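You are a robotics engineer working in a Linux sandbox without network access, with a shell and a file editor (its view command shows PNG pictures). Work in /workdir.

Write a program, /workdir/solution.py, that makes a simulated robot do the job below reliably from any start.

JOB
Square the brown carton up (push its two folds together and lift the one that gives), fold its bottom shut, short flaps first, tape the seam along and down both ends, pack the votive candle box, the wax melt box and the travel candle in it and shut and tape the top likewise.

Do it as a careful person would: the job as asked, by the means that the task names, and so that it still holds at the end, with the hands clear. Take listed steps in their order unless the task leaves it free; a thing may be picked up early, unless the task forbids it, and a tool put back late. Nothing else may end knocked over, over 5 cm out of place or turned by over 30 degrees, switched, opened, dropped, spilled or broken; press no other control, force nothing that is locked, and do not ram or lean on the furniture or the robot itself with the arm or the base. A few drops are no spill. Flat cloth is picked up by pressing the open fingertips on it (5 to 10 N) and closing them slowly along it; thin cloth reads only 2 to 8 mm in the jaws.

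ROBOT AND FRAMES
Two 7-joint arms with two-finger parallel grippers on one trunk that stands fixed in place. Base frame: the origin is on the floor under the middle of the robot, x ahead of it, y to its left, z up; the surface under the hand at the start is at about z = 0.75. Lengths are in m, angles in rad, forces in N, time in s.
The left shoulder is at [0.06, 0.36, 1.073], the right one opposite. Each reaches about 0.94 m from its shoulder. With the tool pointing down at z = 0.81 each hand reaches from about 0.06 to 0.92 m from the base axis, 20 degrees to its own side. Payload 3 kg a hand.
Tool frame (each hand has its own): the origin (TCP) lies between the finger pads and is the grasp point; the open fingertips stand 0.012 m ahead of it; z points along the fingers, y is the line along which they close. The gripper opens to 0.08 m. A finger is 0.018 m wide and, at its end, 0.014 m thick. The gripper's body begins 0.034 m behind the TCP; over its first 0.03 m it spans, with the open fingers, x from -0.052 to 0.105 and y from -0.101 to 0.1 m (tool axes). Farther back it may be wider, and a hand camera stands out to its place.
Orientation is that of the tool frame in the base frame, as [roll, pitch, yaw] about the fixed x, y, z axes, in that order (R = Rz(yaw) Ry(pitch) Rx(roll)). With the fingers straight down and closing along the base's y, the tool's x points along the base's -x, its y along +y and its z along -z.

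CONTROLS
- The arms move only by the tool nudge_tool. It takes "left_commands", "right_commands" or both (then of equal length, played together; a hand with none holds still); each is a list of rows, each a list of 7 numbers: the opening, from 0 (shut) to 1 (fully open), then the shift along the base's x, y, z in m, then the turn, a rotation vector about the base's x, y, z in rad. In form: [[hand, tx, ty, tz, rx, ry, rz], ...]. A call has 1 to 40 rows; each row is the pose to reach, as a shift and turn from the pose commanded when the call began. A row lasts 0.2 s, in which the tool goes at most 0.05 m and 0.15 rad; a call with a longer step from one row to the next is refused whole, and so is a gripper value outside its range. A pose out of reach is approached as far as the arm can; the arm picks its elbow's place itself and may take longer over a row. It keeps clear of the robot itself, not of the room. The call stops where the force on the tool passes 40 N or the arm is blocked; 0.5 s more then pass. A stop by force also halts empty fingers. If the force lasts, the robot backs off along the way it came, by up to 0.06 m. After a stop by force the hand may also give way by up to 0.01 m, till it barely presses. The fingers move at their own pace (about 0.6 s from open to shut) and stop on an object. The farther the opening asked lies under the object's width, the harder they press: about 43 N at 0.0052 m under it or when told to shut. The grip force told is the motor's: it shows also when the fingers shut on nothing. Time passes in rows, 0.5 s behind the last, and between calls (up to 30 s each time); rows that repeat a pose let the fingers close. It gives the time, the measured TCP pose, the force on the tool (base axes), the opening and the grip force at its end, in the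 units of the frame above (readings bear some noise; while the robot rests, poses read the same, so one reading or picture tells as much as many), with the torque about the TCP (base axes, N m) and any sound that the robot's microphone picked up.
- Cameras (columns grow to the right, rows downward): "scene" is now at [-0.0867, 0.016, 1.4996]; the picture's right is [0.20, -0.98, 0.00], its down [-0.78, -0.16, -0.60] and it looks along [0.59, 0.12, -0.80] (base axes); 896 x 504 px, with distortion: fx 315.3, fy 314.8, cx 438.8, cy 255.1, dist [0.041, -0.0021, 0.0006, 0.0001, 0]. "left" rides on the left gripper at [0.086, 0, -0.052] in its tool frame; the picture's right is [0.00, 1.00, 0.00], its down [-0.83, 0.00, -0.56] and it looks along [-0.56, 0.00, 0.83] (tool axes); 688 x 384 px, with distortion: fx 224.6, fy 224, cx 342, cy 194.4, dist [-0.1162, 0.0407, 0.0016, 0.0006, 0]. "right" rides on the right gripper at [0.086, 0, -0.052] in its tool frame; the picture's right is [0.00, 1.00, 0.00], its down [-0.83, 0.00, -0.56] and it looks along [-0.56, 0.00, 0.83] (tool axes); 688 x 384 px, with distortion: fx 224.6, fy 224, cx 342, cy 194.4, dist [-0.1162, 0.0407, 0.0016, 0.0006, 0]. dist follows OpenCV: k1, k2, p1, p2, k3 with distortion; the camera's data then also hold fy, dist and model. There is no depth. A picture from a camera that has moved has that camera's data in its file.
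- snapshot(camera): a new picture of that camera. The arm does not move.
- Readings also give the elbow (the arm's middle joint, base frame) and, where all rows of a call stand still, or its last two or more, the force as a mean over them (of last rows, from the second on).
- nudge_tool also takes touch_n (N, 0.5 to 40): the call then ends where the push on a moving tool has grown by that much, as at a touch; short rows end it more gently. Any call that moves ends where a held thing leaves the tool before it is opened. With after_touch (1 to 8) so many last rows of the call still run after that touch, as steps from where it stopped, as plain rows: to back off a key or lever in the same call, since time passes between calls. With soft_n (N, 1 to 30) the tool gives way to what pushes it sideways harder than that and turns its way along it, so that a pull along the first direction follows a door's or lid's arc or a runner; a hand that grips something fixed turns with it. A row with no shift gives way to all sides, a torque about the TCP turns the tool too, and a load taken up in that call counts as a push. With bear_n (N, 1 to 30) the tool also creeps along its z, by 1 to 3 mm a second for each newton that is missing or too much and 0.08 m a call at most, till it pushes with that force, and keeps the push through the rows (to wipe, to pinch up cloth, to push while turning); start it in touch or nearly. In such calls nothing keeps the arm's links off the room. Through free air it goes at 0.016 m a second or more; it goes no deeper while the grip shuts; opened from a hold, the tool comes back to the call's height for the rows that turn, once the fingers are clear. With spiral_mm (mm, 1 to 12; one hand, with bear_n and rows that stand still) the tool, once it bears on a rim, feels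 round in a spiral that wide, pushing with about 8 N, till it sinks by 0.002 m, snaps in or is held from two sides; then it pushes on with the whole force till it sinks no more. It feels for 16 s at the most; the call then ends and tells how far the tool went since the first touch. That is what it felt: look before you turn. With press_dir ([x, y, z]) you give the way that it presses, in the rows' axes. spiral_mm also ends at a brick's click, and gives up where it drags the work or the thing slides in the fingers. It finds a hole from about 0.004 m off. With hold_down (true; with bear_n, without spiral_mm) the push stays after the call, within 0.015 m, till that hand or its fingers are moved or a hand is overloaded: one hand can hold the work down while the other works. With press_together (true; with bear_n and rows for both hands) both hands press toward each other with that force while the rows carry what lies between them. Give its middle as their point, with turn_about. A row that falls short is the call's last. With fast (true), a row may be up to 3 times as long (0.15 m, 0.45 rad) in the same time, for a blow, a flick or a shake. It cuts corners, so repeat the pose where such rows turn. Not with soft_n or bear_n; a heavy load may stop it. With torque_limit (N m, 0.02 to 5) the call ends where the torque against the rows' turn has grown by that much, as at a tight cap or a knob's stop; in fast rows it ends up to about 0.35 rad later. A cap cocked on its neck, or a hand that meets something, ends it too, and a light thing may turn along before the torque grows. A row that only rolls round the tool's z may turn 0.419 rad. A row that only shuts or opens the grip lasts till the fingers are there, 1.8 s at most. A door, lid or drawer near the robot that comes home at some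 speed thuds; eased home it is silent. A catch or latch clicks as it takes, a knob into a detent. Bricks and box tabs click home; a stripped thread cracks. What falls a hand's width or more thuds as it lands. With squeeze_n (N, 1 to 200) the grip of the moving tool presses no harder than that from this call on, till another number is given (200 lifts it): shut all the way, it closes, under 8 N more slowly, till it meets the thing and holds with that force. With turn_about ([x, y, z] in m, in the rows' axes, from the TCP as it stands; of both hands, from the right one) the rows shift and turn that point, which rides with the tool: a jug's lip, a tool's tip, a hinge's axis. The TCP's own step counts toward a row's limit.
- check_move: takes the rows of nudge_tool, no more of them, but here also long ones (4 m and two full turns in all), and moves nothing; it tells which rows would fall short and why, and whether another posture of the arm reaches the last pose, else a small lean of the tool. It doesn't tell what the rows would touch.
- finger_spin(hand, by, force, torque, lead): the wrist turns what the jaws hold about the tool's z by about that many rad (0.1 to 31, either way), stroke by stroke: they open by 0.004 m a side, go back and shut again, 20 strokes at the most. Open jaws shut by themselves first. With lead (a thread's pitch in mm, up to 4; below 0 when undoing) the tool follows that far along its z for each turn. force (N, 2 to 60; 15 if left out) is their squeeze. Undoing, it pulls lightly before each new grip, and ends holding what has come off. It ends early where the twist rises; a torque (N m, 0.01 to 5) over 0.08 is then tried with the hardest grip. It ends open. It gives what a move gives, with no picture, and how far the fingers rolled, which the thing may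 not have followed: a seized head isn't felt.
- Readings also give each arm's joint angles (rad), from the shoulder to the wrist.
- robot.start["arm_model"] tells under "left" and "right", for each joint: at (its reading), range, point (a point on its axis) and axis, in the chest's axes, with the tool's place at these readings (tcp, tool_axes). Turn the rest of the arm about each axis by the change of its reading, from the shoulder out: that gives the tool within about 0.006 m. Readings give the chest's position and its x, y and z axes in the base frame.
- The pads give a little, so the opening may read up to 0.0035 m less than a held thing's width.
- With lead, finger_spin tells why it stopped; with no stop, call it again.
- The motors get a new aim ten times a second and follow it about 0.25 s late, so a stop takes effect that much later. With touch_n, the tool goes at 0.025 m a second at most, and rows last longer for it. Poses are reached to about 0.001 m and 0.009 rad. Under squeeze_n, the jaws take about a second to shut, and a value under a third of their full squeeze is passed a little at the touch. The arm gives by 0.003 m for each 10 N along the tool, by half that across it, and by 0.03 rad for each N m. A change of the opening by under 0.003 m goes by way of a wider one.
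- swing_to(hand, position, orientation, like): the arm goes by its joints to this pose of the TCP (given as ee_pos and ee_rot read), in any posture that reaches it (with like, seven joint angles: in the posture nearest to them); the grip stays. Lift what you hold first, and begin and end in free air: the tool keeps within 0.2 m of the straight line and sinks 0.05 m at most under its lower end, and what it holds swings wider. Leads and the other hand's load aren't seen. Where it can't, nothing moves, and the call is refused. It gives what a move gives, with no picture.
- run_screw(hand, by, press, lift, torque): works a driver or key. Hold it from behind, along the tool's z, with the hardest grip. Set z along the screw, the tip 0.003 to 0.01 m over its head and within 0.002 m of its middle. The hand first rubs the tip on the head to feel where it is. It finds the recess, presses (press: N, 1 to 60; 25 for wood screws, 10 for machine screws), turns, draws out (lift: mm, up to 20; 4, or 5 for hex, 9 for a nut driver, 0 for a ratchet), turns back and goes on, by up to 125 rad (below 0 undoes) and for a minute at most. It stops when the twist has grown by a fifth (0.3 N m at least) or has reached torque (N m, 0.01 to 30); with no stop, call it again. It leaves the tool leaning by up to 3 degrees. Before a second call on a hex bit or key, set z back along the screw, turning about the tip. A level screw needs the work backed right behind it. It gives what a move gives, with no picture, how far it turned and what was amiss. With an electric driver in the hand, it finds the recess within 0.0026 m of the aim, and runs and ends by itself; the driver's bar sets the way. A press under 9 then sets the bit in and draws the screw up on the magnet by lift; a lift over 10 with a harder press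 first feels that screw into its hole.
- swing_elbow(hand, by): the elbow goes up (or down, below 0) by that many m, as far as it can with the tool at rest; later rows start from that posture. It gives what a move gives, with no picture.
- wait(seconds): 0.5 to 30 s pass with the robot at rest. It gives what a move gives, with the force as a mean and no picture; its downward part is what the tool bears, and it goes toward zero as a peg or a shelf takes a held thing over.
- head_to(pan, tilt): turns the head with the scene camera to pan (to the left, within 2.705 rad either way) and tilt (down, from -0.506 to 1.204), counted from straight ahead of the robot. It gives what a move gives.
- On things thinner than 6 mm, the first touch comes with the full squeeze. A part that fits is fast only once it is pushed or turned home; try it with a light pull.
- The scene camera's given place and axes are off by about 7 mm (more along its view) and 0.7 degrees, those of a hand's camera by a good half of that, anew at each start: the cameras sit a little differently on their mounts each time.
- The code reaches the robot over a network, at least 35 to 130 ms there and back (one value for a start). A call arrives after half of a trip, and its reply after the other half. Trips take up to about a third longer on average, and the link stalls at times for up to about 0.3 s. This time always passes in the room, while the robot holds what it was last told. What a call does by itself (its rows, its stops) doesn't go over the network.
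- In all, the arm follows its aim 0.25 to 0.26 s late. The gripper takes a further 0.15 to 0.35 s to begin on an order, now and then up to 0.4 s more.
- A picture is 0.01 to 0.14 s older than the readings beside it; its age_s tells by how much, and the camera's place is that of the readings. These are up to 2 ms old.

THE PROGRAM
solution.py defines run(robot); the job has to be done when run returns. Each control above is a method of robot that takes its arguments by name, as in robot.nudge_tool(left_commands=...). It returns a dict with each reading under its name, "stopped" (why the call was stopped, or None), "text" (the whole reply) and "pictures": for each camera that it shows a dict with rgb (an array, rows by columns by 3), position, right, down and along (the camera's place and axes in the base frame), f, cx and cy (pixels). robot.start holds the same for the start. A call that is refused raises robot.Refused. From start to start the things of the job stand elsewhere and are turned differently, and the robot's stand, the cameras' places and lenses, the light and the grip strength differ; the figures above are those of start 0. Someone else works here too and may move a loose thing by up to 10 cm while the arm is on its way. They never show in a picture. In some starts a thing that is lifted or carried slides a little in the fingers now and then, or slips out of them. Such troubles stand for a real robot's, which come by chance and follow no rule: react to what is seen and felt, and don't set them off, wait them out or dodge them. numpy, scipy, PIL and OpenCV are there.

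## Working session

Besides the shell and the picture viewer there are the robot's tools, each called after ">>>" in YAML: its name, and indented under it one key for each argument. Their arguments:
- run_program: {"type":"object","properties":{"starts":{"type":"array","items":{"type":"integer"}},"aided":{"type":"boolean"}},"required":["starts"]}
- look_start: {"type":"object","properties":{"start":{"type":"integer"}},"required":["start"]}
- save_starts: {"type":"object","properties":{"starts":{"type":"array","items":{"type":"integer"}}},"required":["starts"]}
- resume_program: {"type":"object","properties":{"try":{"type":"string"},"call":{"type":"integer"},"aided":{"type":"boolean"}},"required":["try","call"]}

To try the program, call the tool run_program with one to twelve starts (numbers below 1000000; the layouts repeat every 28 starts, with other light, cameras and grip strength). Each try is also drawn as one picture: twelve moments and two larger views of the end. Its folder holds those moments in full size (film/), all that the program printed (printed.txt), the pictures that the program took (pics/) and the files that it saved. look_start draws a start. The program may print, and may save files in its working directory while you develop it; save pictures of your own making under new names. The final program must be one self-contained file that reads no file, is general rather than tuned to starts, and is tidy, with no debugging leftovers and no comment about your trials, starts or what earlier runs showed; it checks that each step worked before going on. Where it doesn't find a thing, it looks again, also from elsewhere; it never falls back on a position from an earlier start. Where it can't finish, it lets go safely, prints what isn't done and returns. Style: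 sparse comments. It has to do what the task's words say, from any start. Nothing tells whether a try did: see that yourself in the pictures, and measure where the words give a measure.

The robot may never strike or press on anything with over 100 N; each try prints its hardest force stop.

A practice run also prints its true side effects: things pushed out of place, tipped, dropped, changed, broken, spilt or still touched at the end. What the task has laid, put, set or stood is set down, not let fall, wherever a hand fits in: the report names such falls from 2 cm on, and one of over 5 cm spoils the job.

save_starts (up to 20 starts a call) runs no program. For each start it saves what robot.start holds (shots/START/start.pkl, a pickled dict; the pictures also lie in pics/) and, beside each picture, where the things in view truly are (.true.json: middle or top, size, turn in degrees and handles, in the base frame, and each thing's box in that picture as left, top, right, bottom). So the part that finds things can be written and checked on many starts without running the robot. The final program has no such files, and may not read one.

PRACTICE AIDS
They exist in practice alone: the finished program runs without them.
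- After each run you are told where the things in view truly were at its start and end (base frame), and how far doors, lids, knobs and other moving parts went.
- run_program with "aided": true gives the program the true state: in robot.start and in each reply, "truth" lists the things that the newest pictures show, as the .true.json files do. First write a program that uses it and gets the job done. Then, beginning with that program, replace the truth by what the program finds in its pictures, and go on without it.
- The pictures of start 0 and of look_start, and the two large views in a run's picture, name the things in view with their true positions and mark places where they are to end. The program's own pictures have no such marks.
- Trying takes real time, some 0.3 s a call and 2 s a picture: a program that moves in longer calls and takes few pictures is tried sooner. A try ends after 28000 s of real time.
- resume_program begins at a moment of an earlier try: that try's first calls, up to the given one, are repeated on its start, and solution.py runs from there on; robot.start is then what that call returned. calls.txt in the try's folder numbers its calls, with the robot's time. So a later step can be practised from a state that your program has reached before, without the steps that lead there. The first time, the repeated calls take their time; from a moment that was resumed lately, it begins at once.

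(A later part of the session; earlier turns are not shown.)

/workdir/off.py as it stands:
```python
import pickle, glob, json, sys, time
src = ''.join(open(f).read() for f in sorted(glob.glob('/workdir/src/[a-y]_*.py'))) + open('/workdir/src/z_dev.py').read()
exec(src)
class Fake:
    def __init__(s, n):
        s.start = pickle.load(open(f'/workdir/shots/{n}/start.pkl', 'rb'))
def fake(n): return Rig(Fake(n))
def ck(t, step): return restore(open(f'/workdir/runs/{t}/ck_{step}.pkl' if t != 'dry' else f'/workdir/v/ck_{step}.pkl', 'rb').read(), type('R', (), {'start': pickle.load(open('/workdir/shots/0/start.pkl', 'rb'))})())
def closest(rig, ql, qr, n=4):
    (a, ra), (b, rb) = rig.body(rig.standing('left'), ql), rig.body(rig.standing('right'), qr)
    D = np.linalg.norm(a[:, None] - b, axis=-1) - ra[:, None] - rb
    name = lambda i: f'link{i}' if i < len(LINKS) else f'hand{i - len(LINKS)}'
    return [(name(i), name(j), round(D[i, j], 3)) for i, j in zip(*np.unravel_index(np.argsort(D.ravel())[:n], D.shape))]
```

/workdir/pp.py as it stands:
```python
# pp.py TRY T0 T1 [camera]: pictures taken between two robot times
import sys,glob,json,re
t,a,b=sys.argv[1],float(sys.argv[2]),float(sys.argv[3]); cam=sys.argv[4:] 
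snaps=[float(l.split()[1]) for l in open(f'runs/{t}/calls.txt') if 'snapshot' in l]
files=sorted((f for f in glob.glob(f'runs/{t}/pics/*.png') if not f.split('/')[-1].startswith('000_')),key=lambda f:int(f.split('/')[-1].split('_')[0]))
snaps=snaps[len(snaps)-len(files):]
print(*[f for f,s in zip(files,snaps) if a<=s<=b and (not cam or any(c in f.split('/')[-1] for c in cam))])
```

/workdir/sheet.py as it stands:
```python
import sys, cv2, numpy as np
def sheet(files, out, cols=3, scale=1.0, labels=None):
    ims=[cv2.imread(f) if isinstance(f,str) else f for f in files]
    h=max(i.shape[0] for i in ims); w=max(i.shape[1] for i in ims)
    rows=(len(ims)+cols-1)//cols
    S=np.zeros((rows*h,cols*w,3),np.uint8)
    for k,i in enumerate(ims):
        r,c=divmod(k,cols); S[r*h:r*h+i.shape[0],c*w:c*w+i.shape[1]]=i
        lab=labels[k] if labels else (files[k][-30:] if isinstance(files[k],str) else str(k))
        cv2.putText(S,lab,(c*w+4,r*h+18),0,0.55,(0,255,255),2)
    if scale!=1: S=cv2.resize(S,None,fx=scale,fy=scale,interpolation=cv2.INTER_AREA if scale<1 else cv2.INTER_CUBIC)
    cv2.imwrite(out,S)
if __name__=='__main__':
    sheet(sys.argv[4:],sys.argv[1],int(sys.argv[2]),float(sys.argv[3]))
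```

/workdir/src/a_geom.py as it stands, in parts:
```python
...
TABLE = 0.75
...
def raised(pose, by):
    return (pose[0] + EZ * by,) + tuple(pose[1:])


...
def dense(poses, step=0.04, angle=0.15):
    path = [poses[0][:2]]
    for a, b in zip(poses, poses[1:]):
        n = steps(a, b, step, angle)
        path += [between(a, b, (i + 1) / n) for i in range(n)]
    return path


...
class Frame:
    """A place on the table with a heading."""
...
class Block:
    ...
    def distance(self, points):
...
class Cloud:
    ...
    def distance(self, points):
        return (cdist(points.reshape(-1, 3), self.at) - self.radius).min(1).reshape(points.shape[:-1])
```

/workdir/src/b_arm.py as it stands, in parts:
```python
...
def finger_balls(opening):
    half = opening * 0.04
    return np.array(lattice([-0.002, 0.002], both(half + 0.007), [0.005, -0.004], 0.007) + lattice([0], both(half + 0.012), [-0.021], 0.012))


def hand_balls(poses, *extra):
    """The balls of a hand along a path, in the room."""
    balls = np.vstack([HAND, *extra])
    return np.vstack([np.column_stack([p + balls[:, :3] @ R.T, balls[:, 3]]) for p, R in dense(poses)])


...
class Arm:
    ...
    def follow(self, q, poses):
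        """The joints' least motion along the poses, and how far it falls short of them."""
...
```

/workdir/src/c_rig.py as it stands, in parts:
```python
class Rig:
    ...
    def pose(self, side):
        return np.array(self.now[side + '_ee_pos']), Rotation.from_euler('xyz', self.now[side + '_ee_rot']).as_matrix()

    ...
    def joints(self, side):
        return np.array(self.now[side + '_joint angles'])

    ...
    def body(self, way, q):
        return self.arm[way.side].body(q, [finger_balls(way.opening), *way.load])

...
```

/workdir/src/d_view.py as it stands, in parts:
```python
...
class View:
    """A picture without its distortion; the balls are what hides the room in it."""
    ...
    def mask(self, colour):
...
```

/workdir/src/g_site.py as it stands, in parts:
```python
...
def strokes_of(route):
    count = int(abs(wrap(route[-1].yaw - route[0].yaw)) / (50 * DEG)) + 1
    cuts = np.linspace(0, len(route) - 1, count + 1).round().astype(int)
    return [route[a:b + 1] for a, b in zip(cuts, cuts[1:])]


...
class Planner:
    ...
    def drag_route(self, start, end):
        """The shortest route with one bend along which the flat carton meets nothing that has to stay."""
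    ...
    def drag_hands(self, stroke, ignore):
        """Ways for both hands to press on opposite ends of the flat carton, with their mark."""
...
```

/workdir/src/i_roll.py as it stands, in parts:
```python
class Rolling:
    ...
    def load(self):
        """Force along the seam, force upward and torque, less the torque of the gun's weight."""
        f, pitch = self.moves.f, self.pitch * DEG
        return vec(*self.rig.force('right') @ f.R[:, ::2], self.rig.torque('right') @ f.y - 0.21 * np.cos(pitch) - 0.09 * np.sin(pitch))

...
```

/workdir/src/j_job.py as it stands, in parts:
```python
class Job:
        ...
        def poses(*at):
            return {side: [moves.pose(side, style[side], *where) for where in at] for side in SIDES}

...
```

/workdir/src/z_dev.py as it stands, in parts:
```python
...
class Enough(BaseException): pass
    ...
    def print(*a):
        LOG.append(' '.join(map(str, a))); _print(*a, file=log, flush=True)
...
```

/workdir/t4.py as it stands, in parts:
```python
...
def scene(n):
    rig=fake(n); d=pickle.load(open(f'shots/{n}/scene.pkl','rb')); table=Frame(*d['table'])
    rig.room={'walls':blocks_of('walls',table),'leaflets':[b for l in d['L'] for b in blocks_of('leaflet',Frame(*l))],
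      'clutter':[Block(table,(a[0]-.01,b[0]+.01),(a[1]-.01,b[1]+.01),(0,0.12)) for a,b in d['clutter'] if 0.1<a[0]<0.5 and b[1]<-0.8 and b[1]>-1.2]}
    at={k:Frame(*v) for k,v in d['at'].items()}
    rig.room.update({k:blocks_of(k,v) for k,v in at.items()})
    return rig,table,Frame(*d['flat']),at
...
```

```bash
cd /workdir && python - <<'E'
from off import *
j=ck('072_start52','3review'); r=j.rig
for f in glob.glob('shots/24/pics/*scene.true.json'):
    d=json.load(open(f)); d=d if isinstance(d,list) else d.get('things',d)
    print(str([t for t in d if 'leaf' in str(t)])[:600])
w=r.entered['left']; print([p[0].round(3) for p in w.poses[:3]], w.poses[1][1].round(2))
c=json.load(open('runs/072_start52/pics/025_left.json')); print(c)
w=j.planner.drag_hands(strokes_of(j.planner.drag_route(j.eyes.carton,Frame(0.5234,0.0865,0)))[0],('carton',))[1][0]
print([p[0].round(3) for p in w.poses[:3]], w.poses[1][1].round(2))
p=raised(w.poses[1],0.012)
q=r.arm['left'].follow(r.joints('left')[None],dense([r.pose('left'),p]))[0]
at,rad=r.body(w,q[0,-1]); 
for n,bl in r.room.items():
    for k in bl:
        d=k.distance(at)-rad
        if d.min()<0.03: print(n,d.min().round(3),d.argmin(),at[d.argmin()].round(3))
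E
sed -n '/def find_leaflets/,/^def [a-z_]*(.*):$/p' src/e_things.py | head -40
```

```text
[]
[array([0.709, 0.288, 0.851]), array([0.709, 0.288, 0.761]), array([0.698, 0.283, 0.761])] [[ 0.54 -0.71  0.45]
 [-0.54 -0.71 -0.45]
 [ 0.64  0.   -0.77]]
{'position': [0.7335, 0.2637, 0.868], 'right': [-0.7081, -0.7061, -0.004], 'down': [-0.7015, 0.7042, -0.1094], 'along': [0.0801, -0.0746, -0.994], 'f': 224.6, 'cx': 342.0, 'cy': 194.4, 'fy': 224.0, 'dist': [-0.1162, 0.0407, 0.0016, 0.0006, 0], 'model': 'radial', 'age_s': 0.126}
[array([0.64 , 0.271, 0.86 ]), array([0.64 , 0.271, 0.77 ]), array([0.628, 0.266, 0.77 ])] [[-1.  0.  0.]
 [ 0.  1. -0.]
 [ 0.  0. -1.]]
carton 0.007 36 [0.642 0.264 0.777]
def find_leaflets(views, table):
    """The standing leaflets, by the middle of their front foot."""
    ys = np.linspace(-0.2, 0.2, 14)
    face = np.array([(0.364 * z, y, z) for y in ys for z in (0.006, 0.012)] + [(0.364 * z, y, z) for y in both(0.203) for z in (0.03, 0.06, 0.09)])
    around = np.array([(-0.01, y, 0) for y in ys] + [(x, y, 0) for y in both(0.222) for x in (-0.005, 0.005, 0.015)])
    clues, found = [('white', face, 1), ('white', around, -1)], []
    places, yaws = grid(table, (0.2, 0.66), (-1.5, -0.15), 0.01), table.yaw + np.arange(-16, 17, 2) * DEG
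    marks = search(views, clues, places, yaws)
    while marks.max() > 0.33 and len(found) < 3:
        k, i = np.unravel_index(np.argmax(marks), marks.shape)
        rough = Frame(*places[i, :2], yaws[k])
        found.append(best_place(views, clues, grid(rough, both(0.012), both(0.03), 0.003), rough.yaw + np.arange(-3, 4) * DEG)[0])
        found[-1].mark = marks.max()  # DEV
        marks[:, np.abs(rough.local(places)[:, 1]) < 0.4] = 0
    return found


def find_flat(views, places):
```

View /workdir/runs/072_start52/pics/026_right.png

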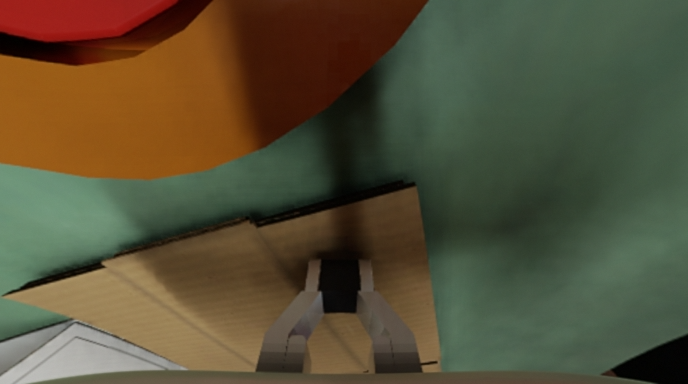

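```bash
cd /workdir && python - <<'E'
from off import *
j=ck('072_start52','3review'); r=j.rig
w=r.entered['left']
p=raised(w.poses[1],0.004); b=hand_balls([p],finger_balls(0))
for k in r.room['leaflets']:
    d=k.distance(b[:,:3])-b[:,3]; print(d.min().round(3),d.argmin(),b[d.argmin()].round(3))
print((b[:,2]-b[:,3]-TABLE).round(3))
d=json.load(open(glob.glob('shots/24/pics/*scene.true.json')[0])); print(type(d), list(d)[:5] if isinstance(d,dict) else '')
for t in (d['things'] if 'things' in d else d):
    print(str(t)[:200]) if 'leaf' in str(t) else 0
E
ls shots/24/pics; grep -l leaflet shots/24/pics/*.json
```

```text
0.012 0 [0.742 0.371 0.808 0.023]
0.646 16 [0.731 0.266 0.872 0.026]
[0.035 0.06  0.035 0.06  0.035 0.06  0.035 0.06  0.035 0.06  0.035 0.06  0.035 0.06  0.014 0.026 0.096 0.105 0.069 0.103 0.003 0.01  0.003 0.01  0.006 0.013 0.006 0.013
 0.019 0.019]
<class 'dict'> ['time_s', 'things']
000_left.json
000_left.png
000_left.true.json
000_right.json
000_right.png
000_right.true.json
000_scene.json
000_scene.png
000_scene.true.json
```

```bash
cd /workdir && python sheet.py v/a.png 3 0.8 $(python pp.py 072_start43 354 357) $(python pp.py 072_start50 1038 1041); sed -n 148,166p runs/072_start50/log.txt | cut -c1-160;  awk '$2>=284 && $2<=357' runs/072_start43/calls.txt | wc -l;  awk '$2>=980 && $2<=1040' runs/072_start50/calls.txt | wc -l
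```

```text
    (0.5807, -0.3087, 15.3) [0.0024 0.0007 0.0054] [-2. -1. 45. 50. 50.]
910 SEE upright (0.5797, -0.3090, 15.3) err -3,-0,-0.3 v -2 90 86 89 90 [shut n111 a0.84 f0.50; shut n80 a0.73 f0.43; shut n83 a0.76 f0.43] B= Tf90 Tk90 Tl90 Tr
919 SEE tape (0.4013, -0.5667, 332.3) err -1,1,0.3 [tape n181 a0.92 f0.85]
  held [ 7.5 -1.6  1.3] [-1.8 -0.3] 74 0.89
932 gun 0.0220 42.0 L -1,0,9 R 0,0,-5 Bf90 Br90 Tf90 Tk90 Tl90 Tr90 sq87 @3,0,2.8
  held [ 1.5 -1.2 -1.8] [ 1.8 -0.2] 70 0.79
  held [ 5.6 -1.1  3.4] [-2.6 -0.3] 74 0.87
  held [ 0.3 -0.8 -0.7] [ 1.  -0.1] 64 0.72
  held [ 4.4 -1.1  3.4] [-2.6 -0.3] 62 0.78
964 SEE tape (0.4015, -0.5661, 332.5) err -1,1,-0.5 [tape n186 a0.94 f0.87]
967 SEE tape (0.4011, -0.5662, 332.5) err -2,1,-0.5 [tape n185 a0.95 f0.87]
  held [ 6.2 -1.5  2.1] [-2.6 -0.6] 66 0.81
980 gun 0.0218 41.9 L -1,0,10 R -1,1,-4 Bf90 Br90 Tf90 Tk90 Tl90 Tr90 sq87 @3,0,2.8
  held [ 2.2 -1.5 -2.1] [ 2.  -0.3] 68 0.78
  held [ 3.3 -1.6 -2.8] [ 2.4 -0.5] 72 0.8
Trouble in seal: the tape did not take
  RETRY 1039 seal:2068 tape:2142 up_far_end:1724 
== 28lay_gun call 602 t 1043
  held [-0.2 -1.2 -1.6] [ 1.9 -0.6] 72 0.86
67
56
```

View /workdir/v/a.png

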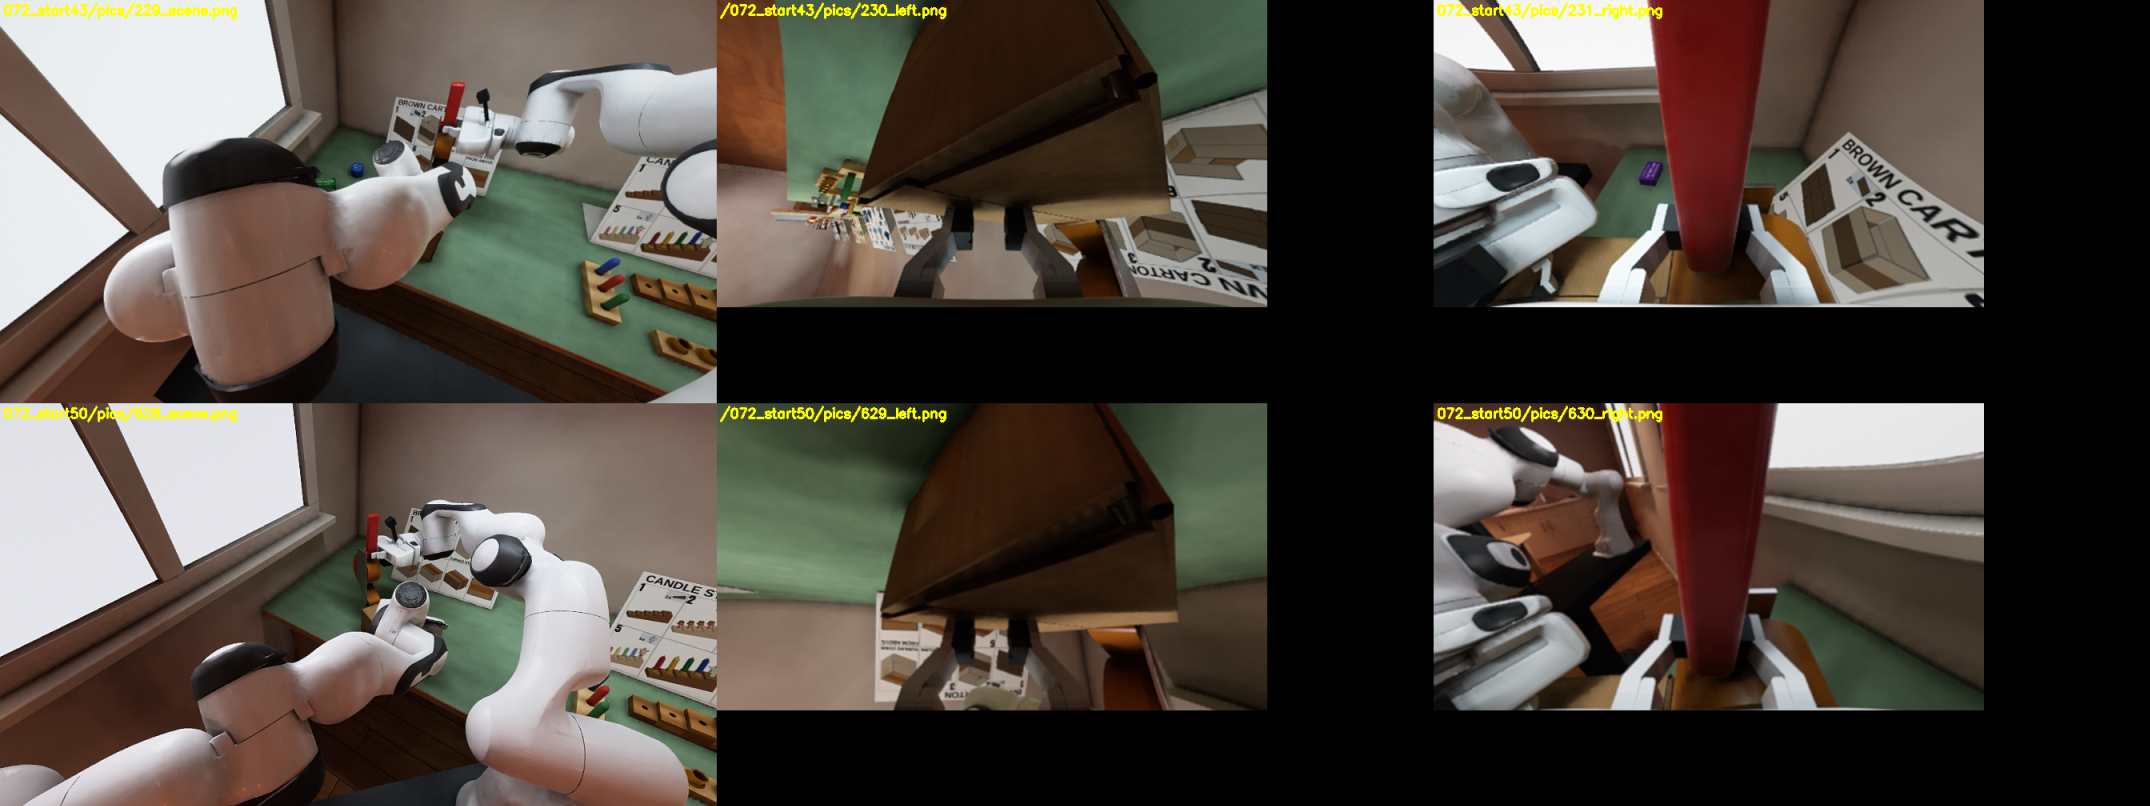

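```bash
cd /workdir && python - <<'E'
import glob,re
for f in sorted(glob.glob('runs/07[012]_*/log.txt')):
    out=[];cur=None
    for l in open(f):
        m=re.match(r'\s+held \[(.*)\] \[(.*)\] (\d+)',l)
        if m:
            a=[float(x) for x in m[1].split()]; b=[float(x) for x in m[2].split()]
            out.append(f'{a[0]:.0f}/{a[2]:.0f}/{b[0]:.0f}'+('?' if int(m[3])<46 else ''))
        elif re.match(r'\d+ gun ',l): out.append('G')
        elif re.match(r'\d+ top ',l): out.append('T'+l.split('reach')[1].split()[0][3:]+'r'+l.split('rips')[1].split()[0])
        elif 'did not take' in l: out.append('NO')
        elif 'lay_gun call' in l: out.append('|L')
        elif 'seal call' in l: out.append('||')
    if f.endswith('55/log.txt'): out=out[:14]
    print(f[5:16].replace('_start','.'),' '.join(out))
E
grep -n -A14 "def held_gun_model" src/e_things.py; sed -n '/^class Fit/,/^def /p' src/d_view.py
```

```text
070.28 || 2/-1/2 G -2/-0/1 T683r4 |L || 2/-1/2 G -1/0/0 T686r5 |L
070.29 || 2/-2/1 G 2/-1/2 T714r4 |L || 2/-1/1 G 1/-0/1 T716r5 |L
070.31 || 3/1/1 G 0/2/3 -0/2/3 T681r4 |L || 4/-0/2 G 1/2/2 T691r5 |L
070.38 || 1/-0/0 G 1/5/26? |L 3/-1/1 G |L || || 1/-0/1 G -2/0/1 T720r4 |L || 2/-0/1 G -4/1/1 T703r5 |L
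070.41 || || || || ||
070.46 || -0/0/1 G -3/1/1 T690r4 |L || || || || 1/1/2 G -3/2/1 T674r5 |L
070.50 || 2/-1/-0 G 0/-1/2 -1/-0/1 T674r4 |L
070.55 || 1/-4/1 G -2/-3/0 T686r4 |L
071.55 
072.35 || 4/-2/2 G -0/0/2 T680r6 |L -8/5/5? || 4/-3/2 G -0/-0/1 T684r5 |L -11/6/12? -0/-2/1 G |L 0/-2/1
072.36 || 2/-2/1 G -2/-1/0 T669r4 |L 1/-2/0 || 5/-1/-0 G 4/2/-3 T676r5 |L 4/-4/2
072.40 || 2/-2/2 G -1/-0/1 T687r4 |L 0/-1/1? || 1/-2/1 G 0/-1/1 T679r5 |L -3/-1/-1
072.41 
072.43 || 2/-2/1 G 8/4/-3 -5/1/-1 NO |L 2/1/-2 || 0/1/-1 G -2/0/0 -1/0/1 T687r4 |L -10/5/8? || 2/-2/1 G 1/-3/1 G 0/-2/0 T688r5 |L 1/-3/2
072.44 || 0/-2/1 G 7/1/-2 -0/-2/1 -2/-2/0 T672r4 |L -4/-1/11? || 2/-2/2 G 0/-2/1 T680r5 |L 3/-5/2
072.45 || 4/-4/2 G 1/-1/-2 1/-2/-1 T718r3 |L -3/-1/2? || 0/-2/0 G 2/-1/-2 T722r5 |L -0/1/-3?
072.50 || 4/-2/0 G -1/-0/2 T683r4 |L 3/-2/5 || 8/1/-2 G 2/-2/2 6/3/-3 0/-1/1 4/3/-3 6/2/-3 G 2/-2/2 3/-3/2 NO |L -0/-2/2 || 7/2/-2 G 1/-1/2 -1/0/1 T680r5 |L 18/4/-3
072.52 || 4/-1/1 G 7/6/-5 -3/0/0 6/4/-3 6/4/-3 5/-2/1 G -4/-0/-0 T695r4 |L -6/0/12? || 2/-0/0 G -1/-0/1 T682r5 |L 4/-3/3?
072.53 || 2/-1/1 G 2/-1/2 T683r4 |L -7/2/-4? || 3/-1/1 G -3/0/0 T677r5 |L -2/-0/10?
072.54 || 4/-2/1 G -2/-1/0 T669r4 |L 5/-5/3 || -0/-1/0 G -6/1/-2 T681r5 |L -0/-2/-0
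072.55 || 3/-4/1 G |L -3/-2/0 2/-3/0 G |L -2/-2/-0 2/-3/0 G |L -3/-2/0 ||
61:def held_gun_model(tool, depth, pivot):
62-    """The gun's handle before the hand's camera: where the hand is on it (x, y, z) and how it is turned there (y, z)."""
63-    def parts(x, y, z, pitch, yaw):
64-        R = tool[1] @ DOWN @ turn(vec(0, -pitch, -yaw))
65-        return [tool[0] - HOME.o + (gun_parts(-0.075)[0] - vec(x, y, GUN_MIDDLE + z)) @ R.T]
66-    model = Model(parts, 'red', None, (0, 0, depth, pivot, 0), (0.006, 0.003, 0.003, 0.15, 0.02))
67-    model.play = (1e-6,) * 3
68-    return model
69-
70-
71-def goods_model(name):
72-    colour, (long, wide, tall) = GOODS[name]
73-    return Model(lambda: [drum(0, 0, wide / 2, (0, tall)) if long == wide else box(both(long / 2), both(wide / 2), (0, tall))], colour)
74-
75-
class Fit:
    """The states of some models that best explain their outlines; cameras that are named are set right as well."""

    def __init__(self, views, models, frames, cameras=(), reaches=(14, 7, 4)):
        start = np.concatenate([[*f.o[:2], f.yaw, *m.values] for m, f in zip(models, frames)] + [np.zeros(6)] * len(cameras))
        spread = np.concatenate([[*m.play, *m.spread] for m in models] + [MOUNT_SPREAD[c.name] for c in cameras])
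        cuts = np.cumsum([3 + len(m.values) for m in models] + [6] * len(cameras))[:-1]

        def misses(x, pairs):
            blocks = np.split(start + x * spread, cuts)
            corners = [np.vstack(m.placed(state)) for m, state in zip(models, blocks)]
            mounts = dict(zip(cameras, blocks[len(models):]))
            return np.concatenate([((view.project(on_edges(corners[k], found), mounts.get(view.camera))[0] - edge) * found[:, 3:]).sum(1)
                                   for view, k, found, edge, _ in pairs])

        x = np.zeros(len(start))
        x[len(x) - 6 * len(cameras):] = np.ravel([c.mount / MOUNT_SPREAD[c.name] for c in cameras])
        for reach in reaches:
            states = np.split(start + x * spread, cuts)
            pairs = [(view, k, *view.edges(m.placed(states[k]), m.inside, m.outside, reach)) for view in views for k, m in enumerate(models)]
            for scale in (reach / 2, reach / 3, reach / 5, reach / 5):
                miss = misses(x, pairs)
                J = np.column_stack([(misses(x + 1e-3 * e, pairs) - miss) / 1e-3 for e in np.eye(len(x))])
                weight = 0.25 / (1 + (miss / scale) ** 2) ** 2
                H = J.T @ (J * weight[:, None]) + np.eye(len(x))
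                x = x - np.linalg.solve(H, J.T @ (weight * miss) + x)
            states = np.split(start + x * spread, cuts)
            for camera, mount in zip(cameras, states[len(models):]):
                camera.mount = mount
        self.states = states[:len(models)]
        self.frame, self.values = Frame(*states[0][:3]), states[0][3:]
        self.doubt = (np.sqrt(np.diag(np.linalg.inv(H))) * spread)[:3]
        self.count = int((np.abs(misses(x, pairs)) < 1.5).sum())
        self.agree = self.count / max(1, sum(len(pair[2]) for pair in pairs))
        self.found = self.count / max(1, sum(pair[4] for pair in pairs))
        self.pairs = pairs  # DEV


def vacant(views, parts, margin):
```

```bash
cd /workdir && sed -n 1,75p src/d_view.py
```

```text
# Colours as ranges of log(red / green), log(blue / green) and log(green), each counted from the table's.
COLOURS = {
    'table': ((-0.13, 0.17), (-0.17, 0.15), (-9, 9)),
    'card': ((0.28, 0.8), (-0.65, -0.04), (-9, 9)),
    'carton': ((0.26, 1.0), (-1.9, -0.02), (-9, 9)),
    'red': ((1.0, 9), (-0.45, 0.5), (-9, 9)),
    'green': ((-9, -0.17), (-0.8, 0.2), (-9, 9)),
    'purple': ((0.3, 9), (0.5, 9), (-9, 9)),
    'blue': ((-9, 0.1), (0.45, 9), (-9, 9)),
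    'white': ((0.12, 0.38), (0.07, 0.34), (-0.35, 9))}
MOUNT_SPREAD = {'scene': [0.007] * 3 + [0.012] * 3, 'left': [0.004] * 3 + [0.007] * 3, 'right': [0.004] * 3 + [0.007] * 3}


class Camera:
    def __init__(self, name):
        self.name, self.mount, self.table = name, np.zeros(6), vec(-0.25, -0.23, 4.7)


class View:
    """A picture without its distortion; the balls are what hides the room in it."""

    def __init__(self, camera, picture, balls=()):
        self.camera, self.position = camera, np.array(picture['position'], float)
        self.axes = np.column_stack([picture['right'], picture['down'], picture['along']]).astype(float)
        self.focal, self.middle = vec(picture['f'], picture['fy']), vec(picture['cx'], picture['cy'])
        K = np.array([[self.focal[0], 0, self.middle[0]], [0, self.focal[1], self.middle[1]], [0, 0, 1]])
        raw = np.ascontiguousarray(picture['rgb'])
        self.size = raw.shape[1::-1]
        maps = cv2.initUndistortRectifyMap(K, np.array(picture['dist'], float), None, K, self.size, cv2.CV_32FC1)
        self.rgb = cv2.remap(raw, *maps, cv2.INTER_CUBIC).astype(np.float32)
        clear = cv2.erode(cv2.remap(np.ones(raw.shape[:2], np.uint8), *maps, cv2.INTER_NEAREST), np.ones((5, 5)), borderValue=0)
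        for centre, radius in balls:
            at, depth = self.project(centre)
            if depth > radius + 0.02 and np.abs(at).max() < 5000:
                slant = np.linalg.norm(centre - self.position) / depth
                cv2.circle(clear, tuple(map(int, at)), int(self.focal[0] * radius / depth * slant), 0, -1)
        self.clear = clear > 0
        log = np.log(cv2.GaussianBlur(self.rgb, (0, 0), 0.8) + 6)
        tone = np.dstack([log[..., 0] - log[..., 1], log[..., 2] - log[..., 1], log[..., 1]])
        like = (np.abs(tone - camera.table)[..., :2] < 0.16).all(-1) & self.clear
        if like.sum() > 8000:
            camera.table = np.median(tone[like], 0)
        self.tone, self.masks = tone - camera.table, {}

    def mask(self, colour):
        if colour not in self.masks:
            if colour.startswith('not '):
                self.masks[colour] = ~self.mask(colour[4:]) & self.clear
            else:
                low, high = np.array(COLOURS[colour]).T
                self.masks[colour] = ((self.tone > low) & (self.tone < high)).all(-1) & self.clear
        return self.masks[colour]

    def project(self, points, mount=None):
        mount = self.camera.mount if mount is None else mount
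        p = ((points - self.position) @ self.axes - mount[:3]) @ turn(mount[3:])
        return p[..., :2] / np.maximum(p[..., 2:], 1e-3) * self.focal + self.middle, p[..., 2]

    def pick(self, image, pixels):
        at = np.rint(np.clip(pixels, 0, np.subtract(self.size, 1))).astype(int)
        return image[at[..., 1], at[..., 0]]

    def shows(self, colour, points):
        """1 where a point shows the colour, -1 where it shows another, 0 where it is not in view."""
        return self.pick(2 * self.mask(colour).astype(np.int8) - self.clear, self.project(points)[0])

    def cover(self, parts, margin=0.0):
        """The pixels that convex parts fill, but for a margin in metres."""
        cover, nearest = np.zeros(self.size[::-1], np.uint8), 9.0
        for part in parts:
            at, depth = self.project(part)
            if depth.min() > 0.015:
                cv2.fillConvexPoly(cover, cv2.convexHull(np.rint(at).astype(np.int32)), 1)
```

```bash
cd /workdir && cat > t13.py <<'E'
from off import *
from PIL import Image
def load(p):
    d=json.load(open(p[:-4]+'.json')); d['rgb']=np.array(Image.open(p).convert('RGB')); return d
if __name__=='__main__':
  for t in sys.argv[1:]:
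    job=ck(t,'2square'); cam=job.eyes.cameras['right']; print(t)
    for p in sorted(glob.glob(f'runs/{t}/pics/*_right.png')):
        v=View(cam,load(p)); m=v.mask('red')
        if m[30:280,300:390].mean()<0.6 or m[30:280].mean()>0.3: continue
        lab=ndimage.label(m)[0]; m=ndimage.binary_fill_holes(lab==np.bincount(lab[m]).argmax())
        o=[]
        for r in (25,90,170,250,300):
            c=m[r-5:r+5]; o.append(f'{c.sum()/10:.1f}@{(c*np.arange(688)).sum()/max(1,c.sum()):.0f}')
        print('  ',p[-13:-10],'flat' if v.axes[2,2]<-0.7 else 'up  ',*o,'end',np.flatnonzero(m.sum(1)>15).max())
E
python t13.py 072_start43 072_start50 072_start52
```

```text
072_start43
   160 flat 143.5@350 131.4@347 108.0@345 82.3@345 65.1@344 end 372
   165 up   146.3@349 127.4@348 105.1@345 78.4@343 63.6@342 end 340
   167 up   146.4@349 127.6@348 105.1@345 78.4@343 64.3@342 end 340
   231 up   149.6@345 131.4@344 105.4@342 79.0@342 63.0@342 end 345
   234 up   149.4@348 130.2@346 106.7@344 79.2@343 63.9@342 end 345
   272 flat 150.8@350 131.2@348 107.5@346 107.9@358 64.3@344 end 381
   277 up   144.5@349 125.9@348 104.4@345 79.0@343 65.5@341 end 338
   279 up   144.6@349 125.8@348 104.1@345 79.4@343 65.6@341 end 338
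   663 flat 142.0@357 129.6@352 106.1@349 106.8@360 63.4@344 end 371
   677 flat 144.7@352 135.4@348 110.1@346 85.8@345 67.5@344 end 378
   681 up   151.7@350 132.3@348 108.7@345 81.5@344 65.1@342 end 342
   788 up   149.6@371 133.4@364 112.2@357 84.2@350 68.0@349 end 344
072_start50
   207 flat 138.4@366 128.8@361 104.4@357 86.4@356 66.8@350 end 381
   212 up   134.1@356 118.4@356 101.4@354 75.5@351 56.6@347 end 346
   317 up   140.4@371 120.9@364 100.4@358 80.0@353 61.8@353 end 347
   545 flat 139.8@366 129.0@360 105.3@356 84.2@354 66.8@350 end 381
   549 up   136.1@357 123.3@356 104.3@355 76.3@351 58.9@347 end 347
   551 up   134.8@357 120.6@356 103.9@355 76.4@351 55.9@346 end 346
   553 up   136.5@357 123.3@356 104.2@355 76.0@351 59.0@347 end 346
   554 up   136.3@357 123.1@356 104.2@355 75.7@351 58.4@347 end 346
   572 flat 139.8@363 129.3@358 105.8@354 85.1@354 67.7@349 end 381
   576 up   135.8@357 123.4@357 104.6@355 75.9@351 58.0@346 end 347
   578 up   135.4@357 118.9@355 103.9@355 76.6@351 55.8@346 end 347
   630 up   138.1@351 126.0@353 104.9@351 78.5@349 58.8@347 end 347
   633 up   134.1@353 118.6@352 100.4@352 72.3@348 53.6@345 end 347
   672 flat 139.7@366 128.4@360 104.3@356 83.8@355 66.2@350 end 381
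   676 up   135.2@358 122.6@357 102.1@355 75.8@351 59.0@347 end 345
   678 up   134.7@357 121.0@357 101.7@355 76.0@351 58.0@347 end 345
   782 up   141.5@370 121.9@364 99.2@358 79.1@353 61.4@354 end 346
072_start52
   203 flat 127.2@331 101.0@330 99.8@336 77.7@339 61.6@340 end 377
   208 up   135.2@338 117.6@338 96.3@337 69.0@338 58.4@338 end 337
   210 up   135.7@338 118.5@338 95.6@337 72.3@338 58.7@338 end 337
   212 up   135.4@338 117.9@338 96.0@337 70.9@338 58.3@338 end 337
   213 up   135.3@338 117.9@338 96.0@337 71.2@338 58.4@338 end 337
   232 flat 124.9@330 100.9@330 101.0@336 77.0@338 63.0@340 end 378
   237 up   137.7@338 119.9@338 98.1@337 70.1@337 58.3@338 end 337
   590 flat 118.3@330 95.8@330 97.6@337 75.0@338 61.1@341 end 375
   594 up   131.4@338 114.0@338 94.1@337 69.6@338 57.8@337 end 335
```

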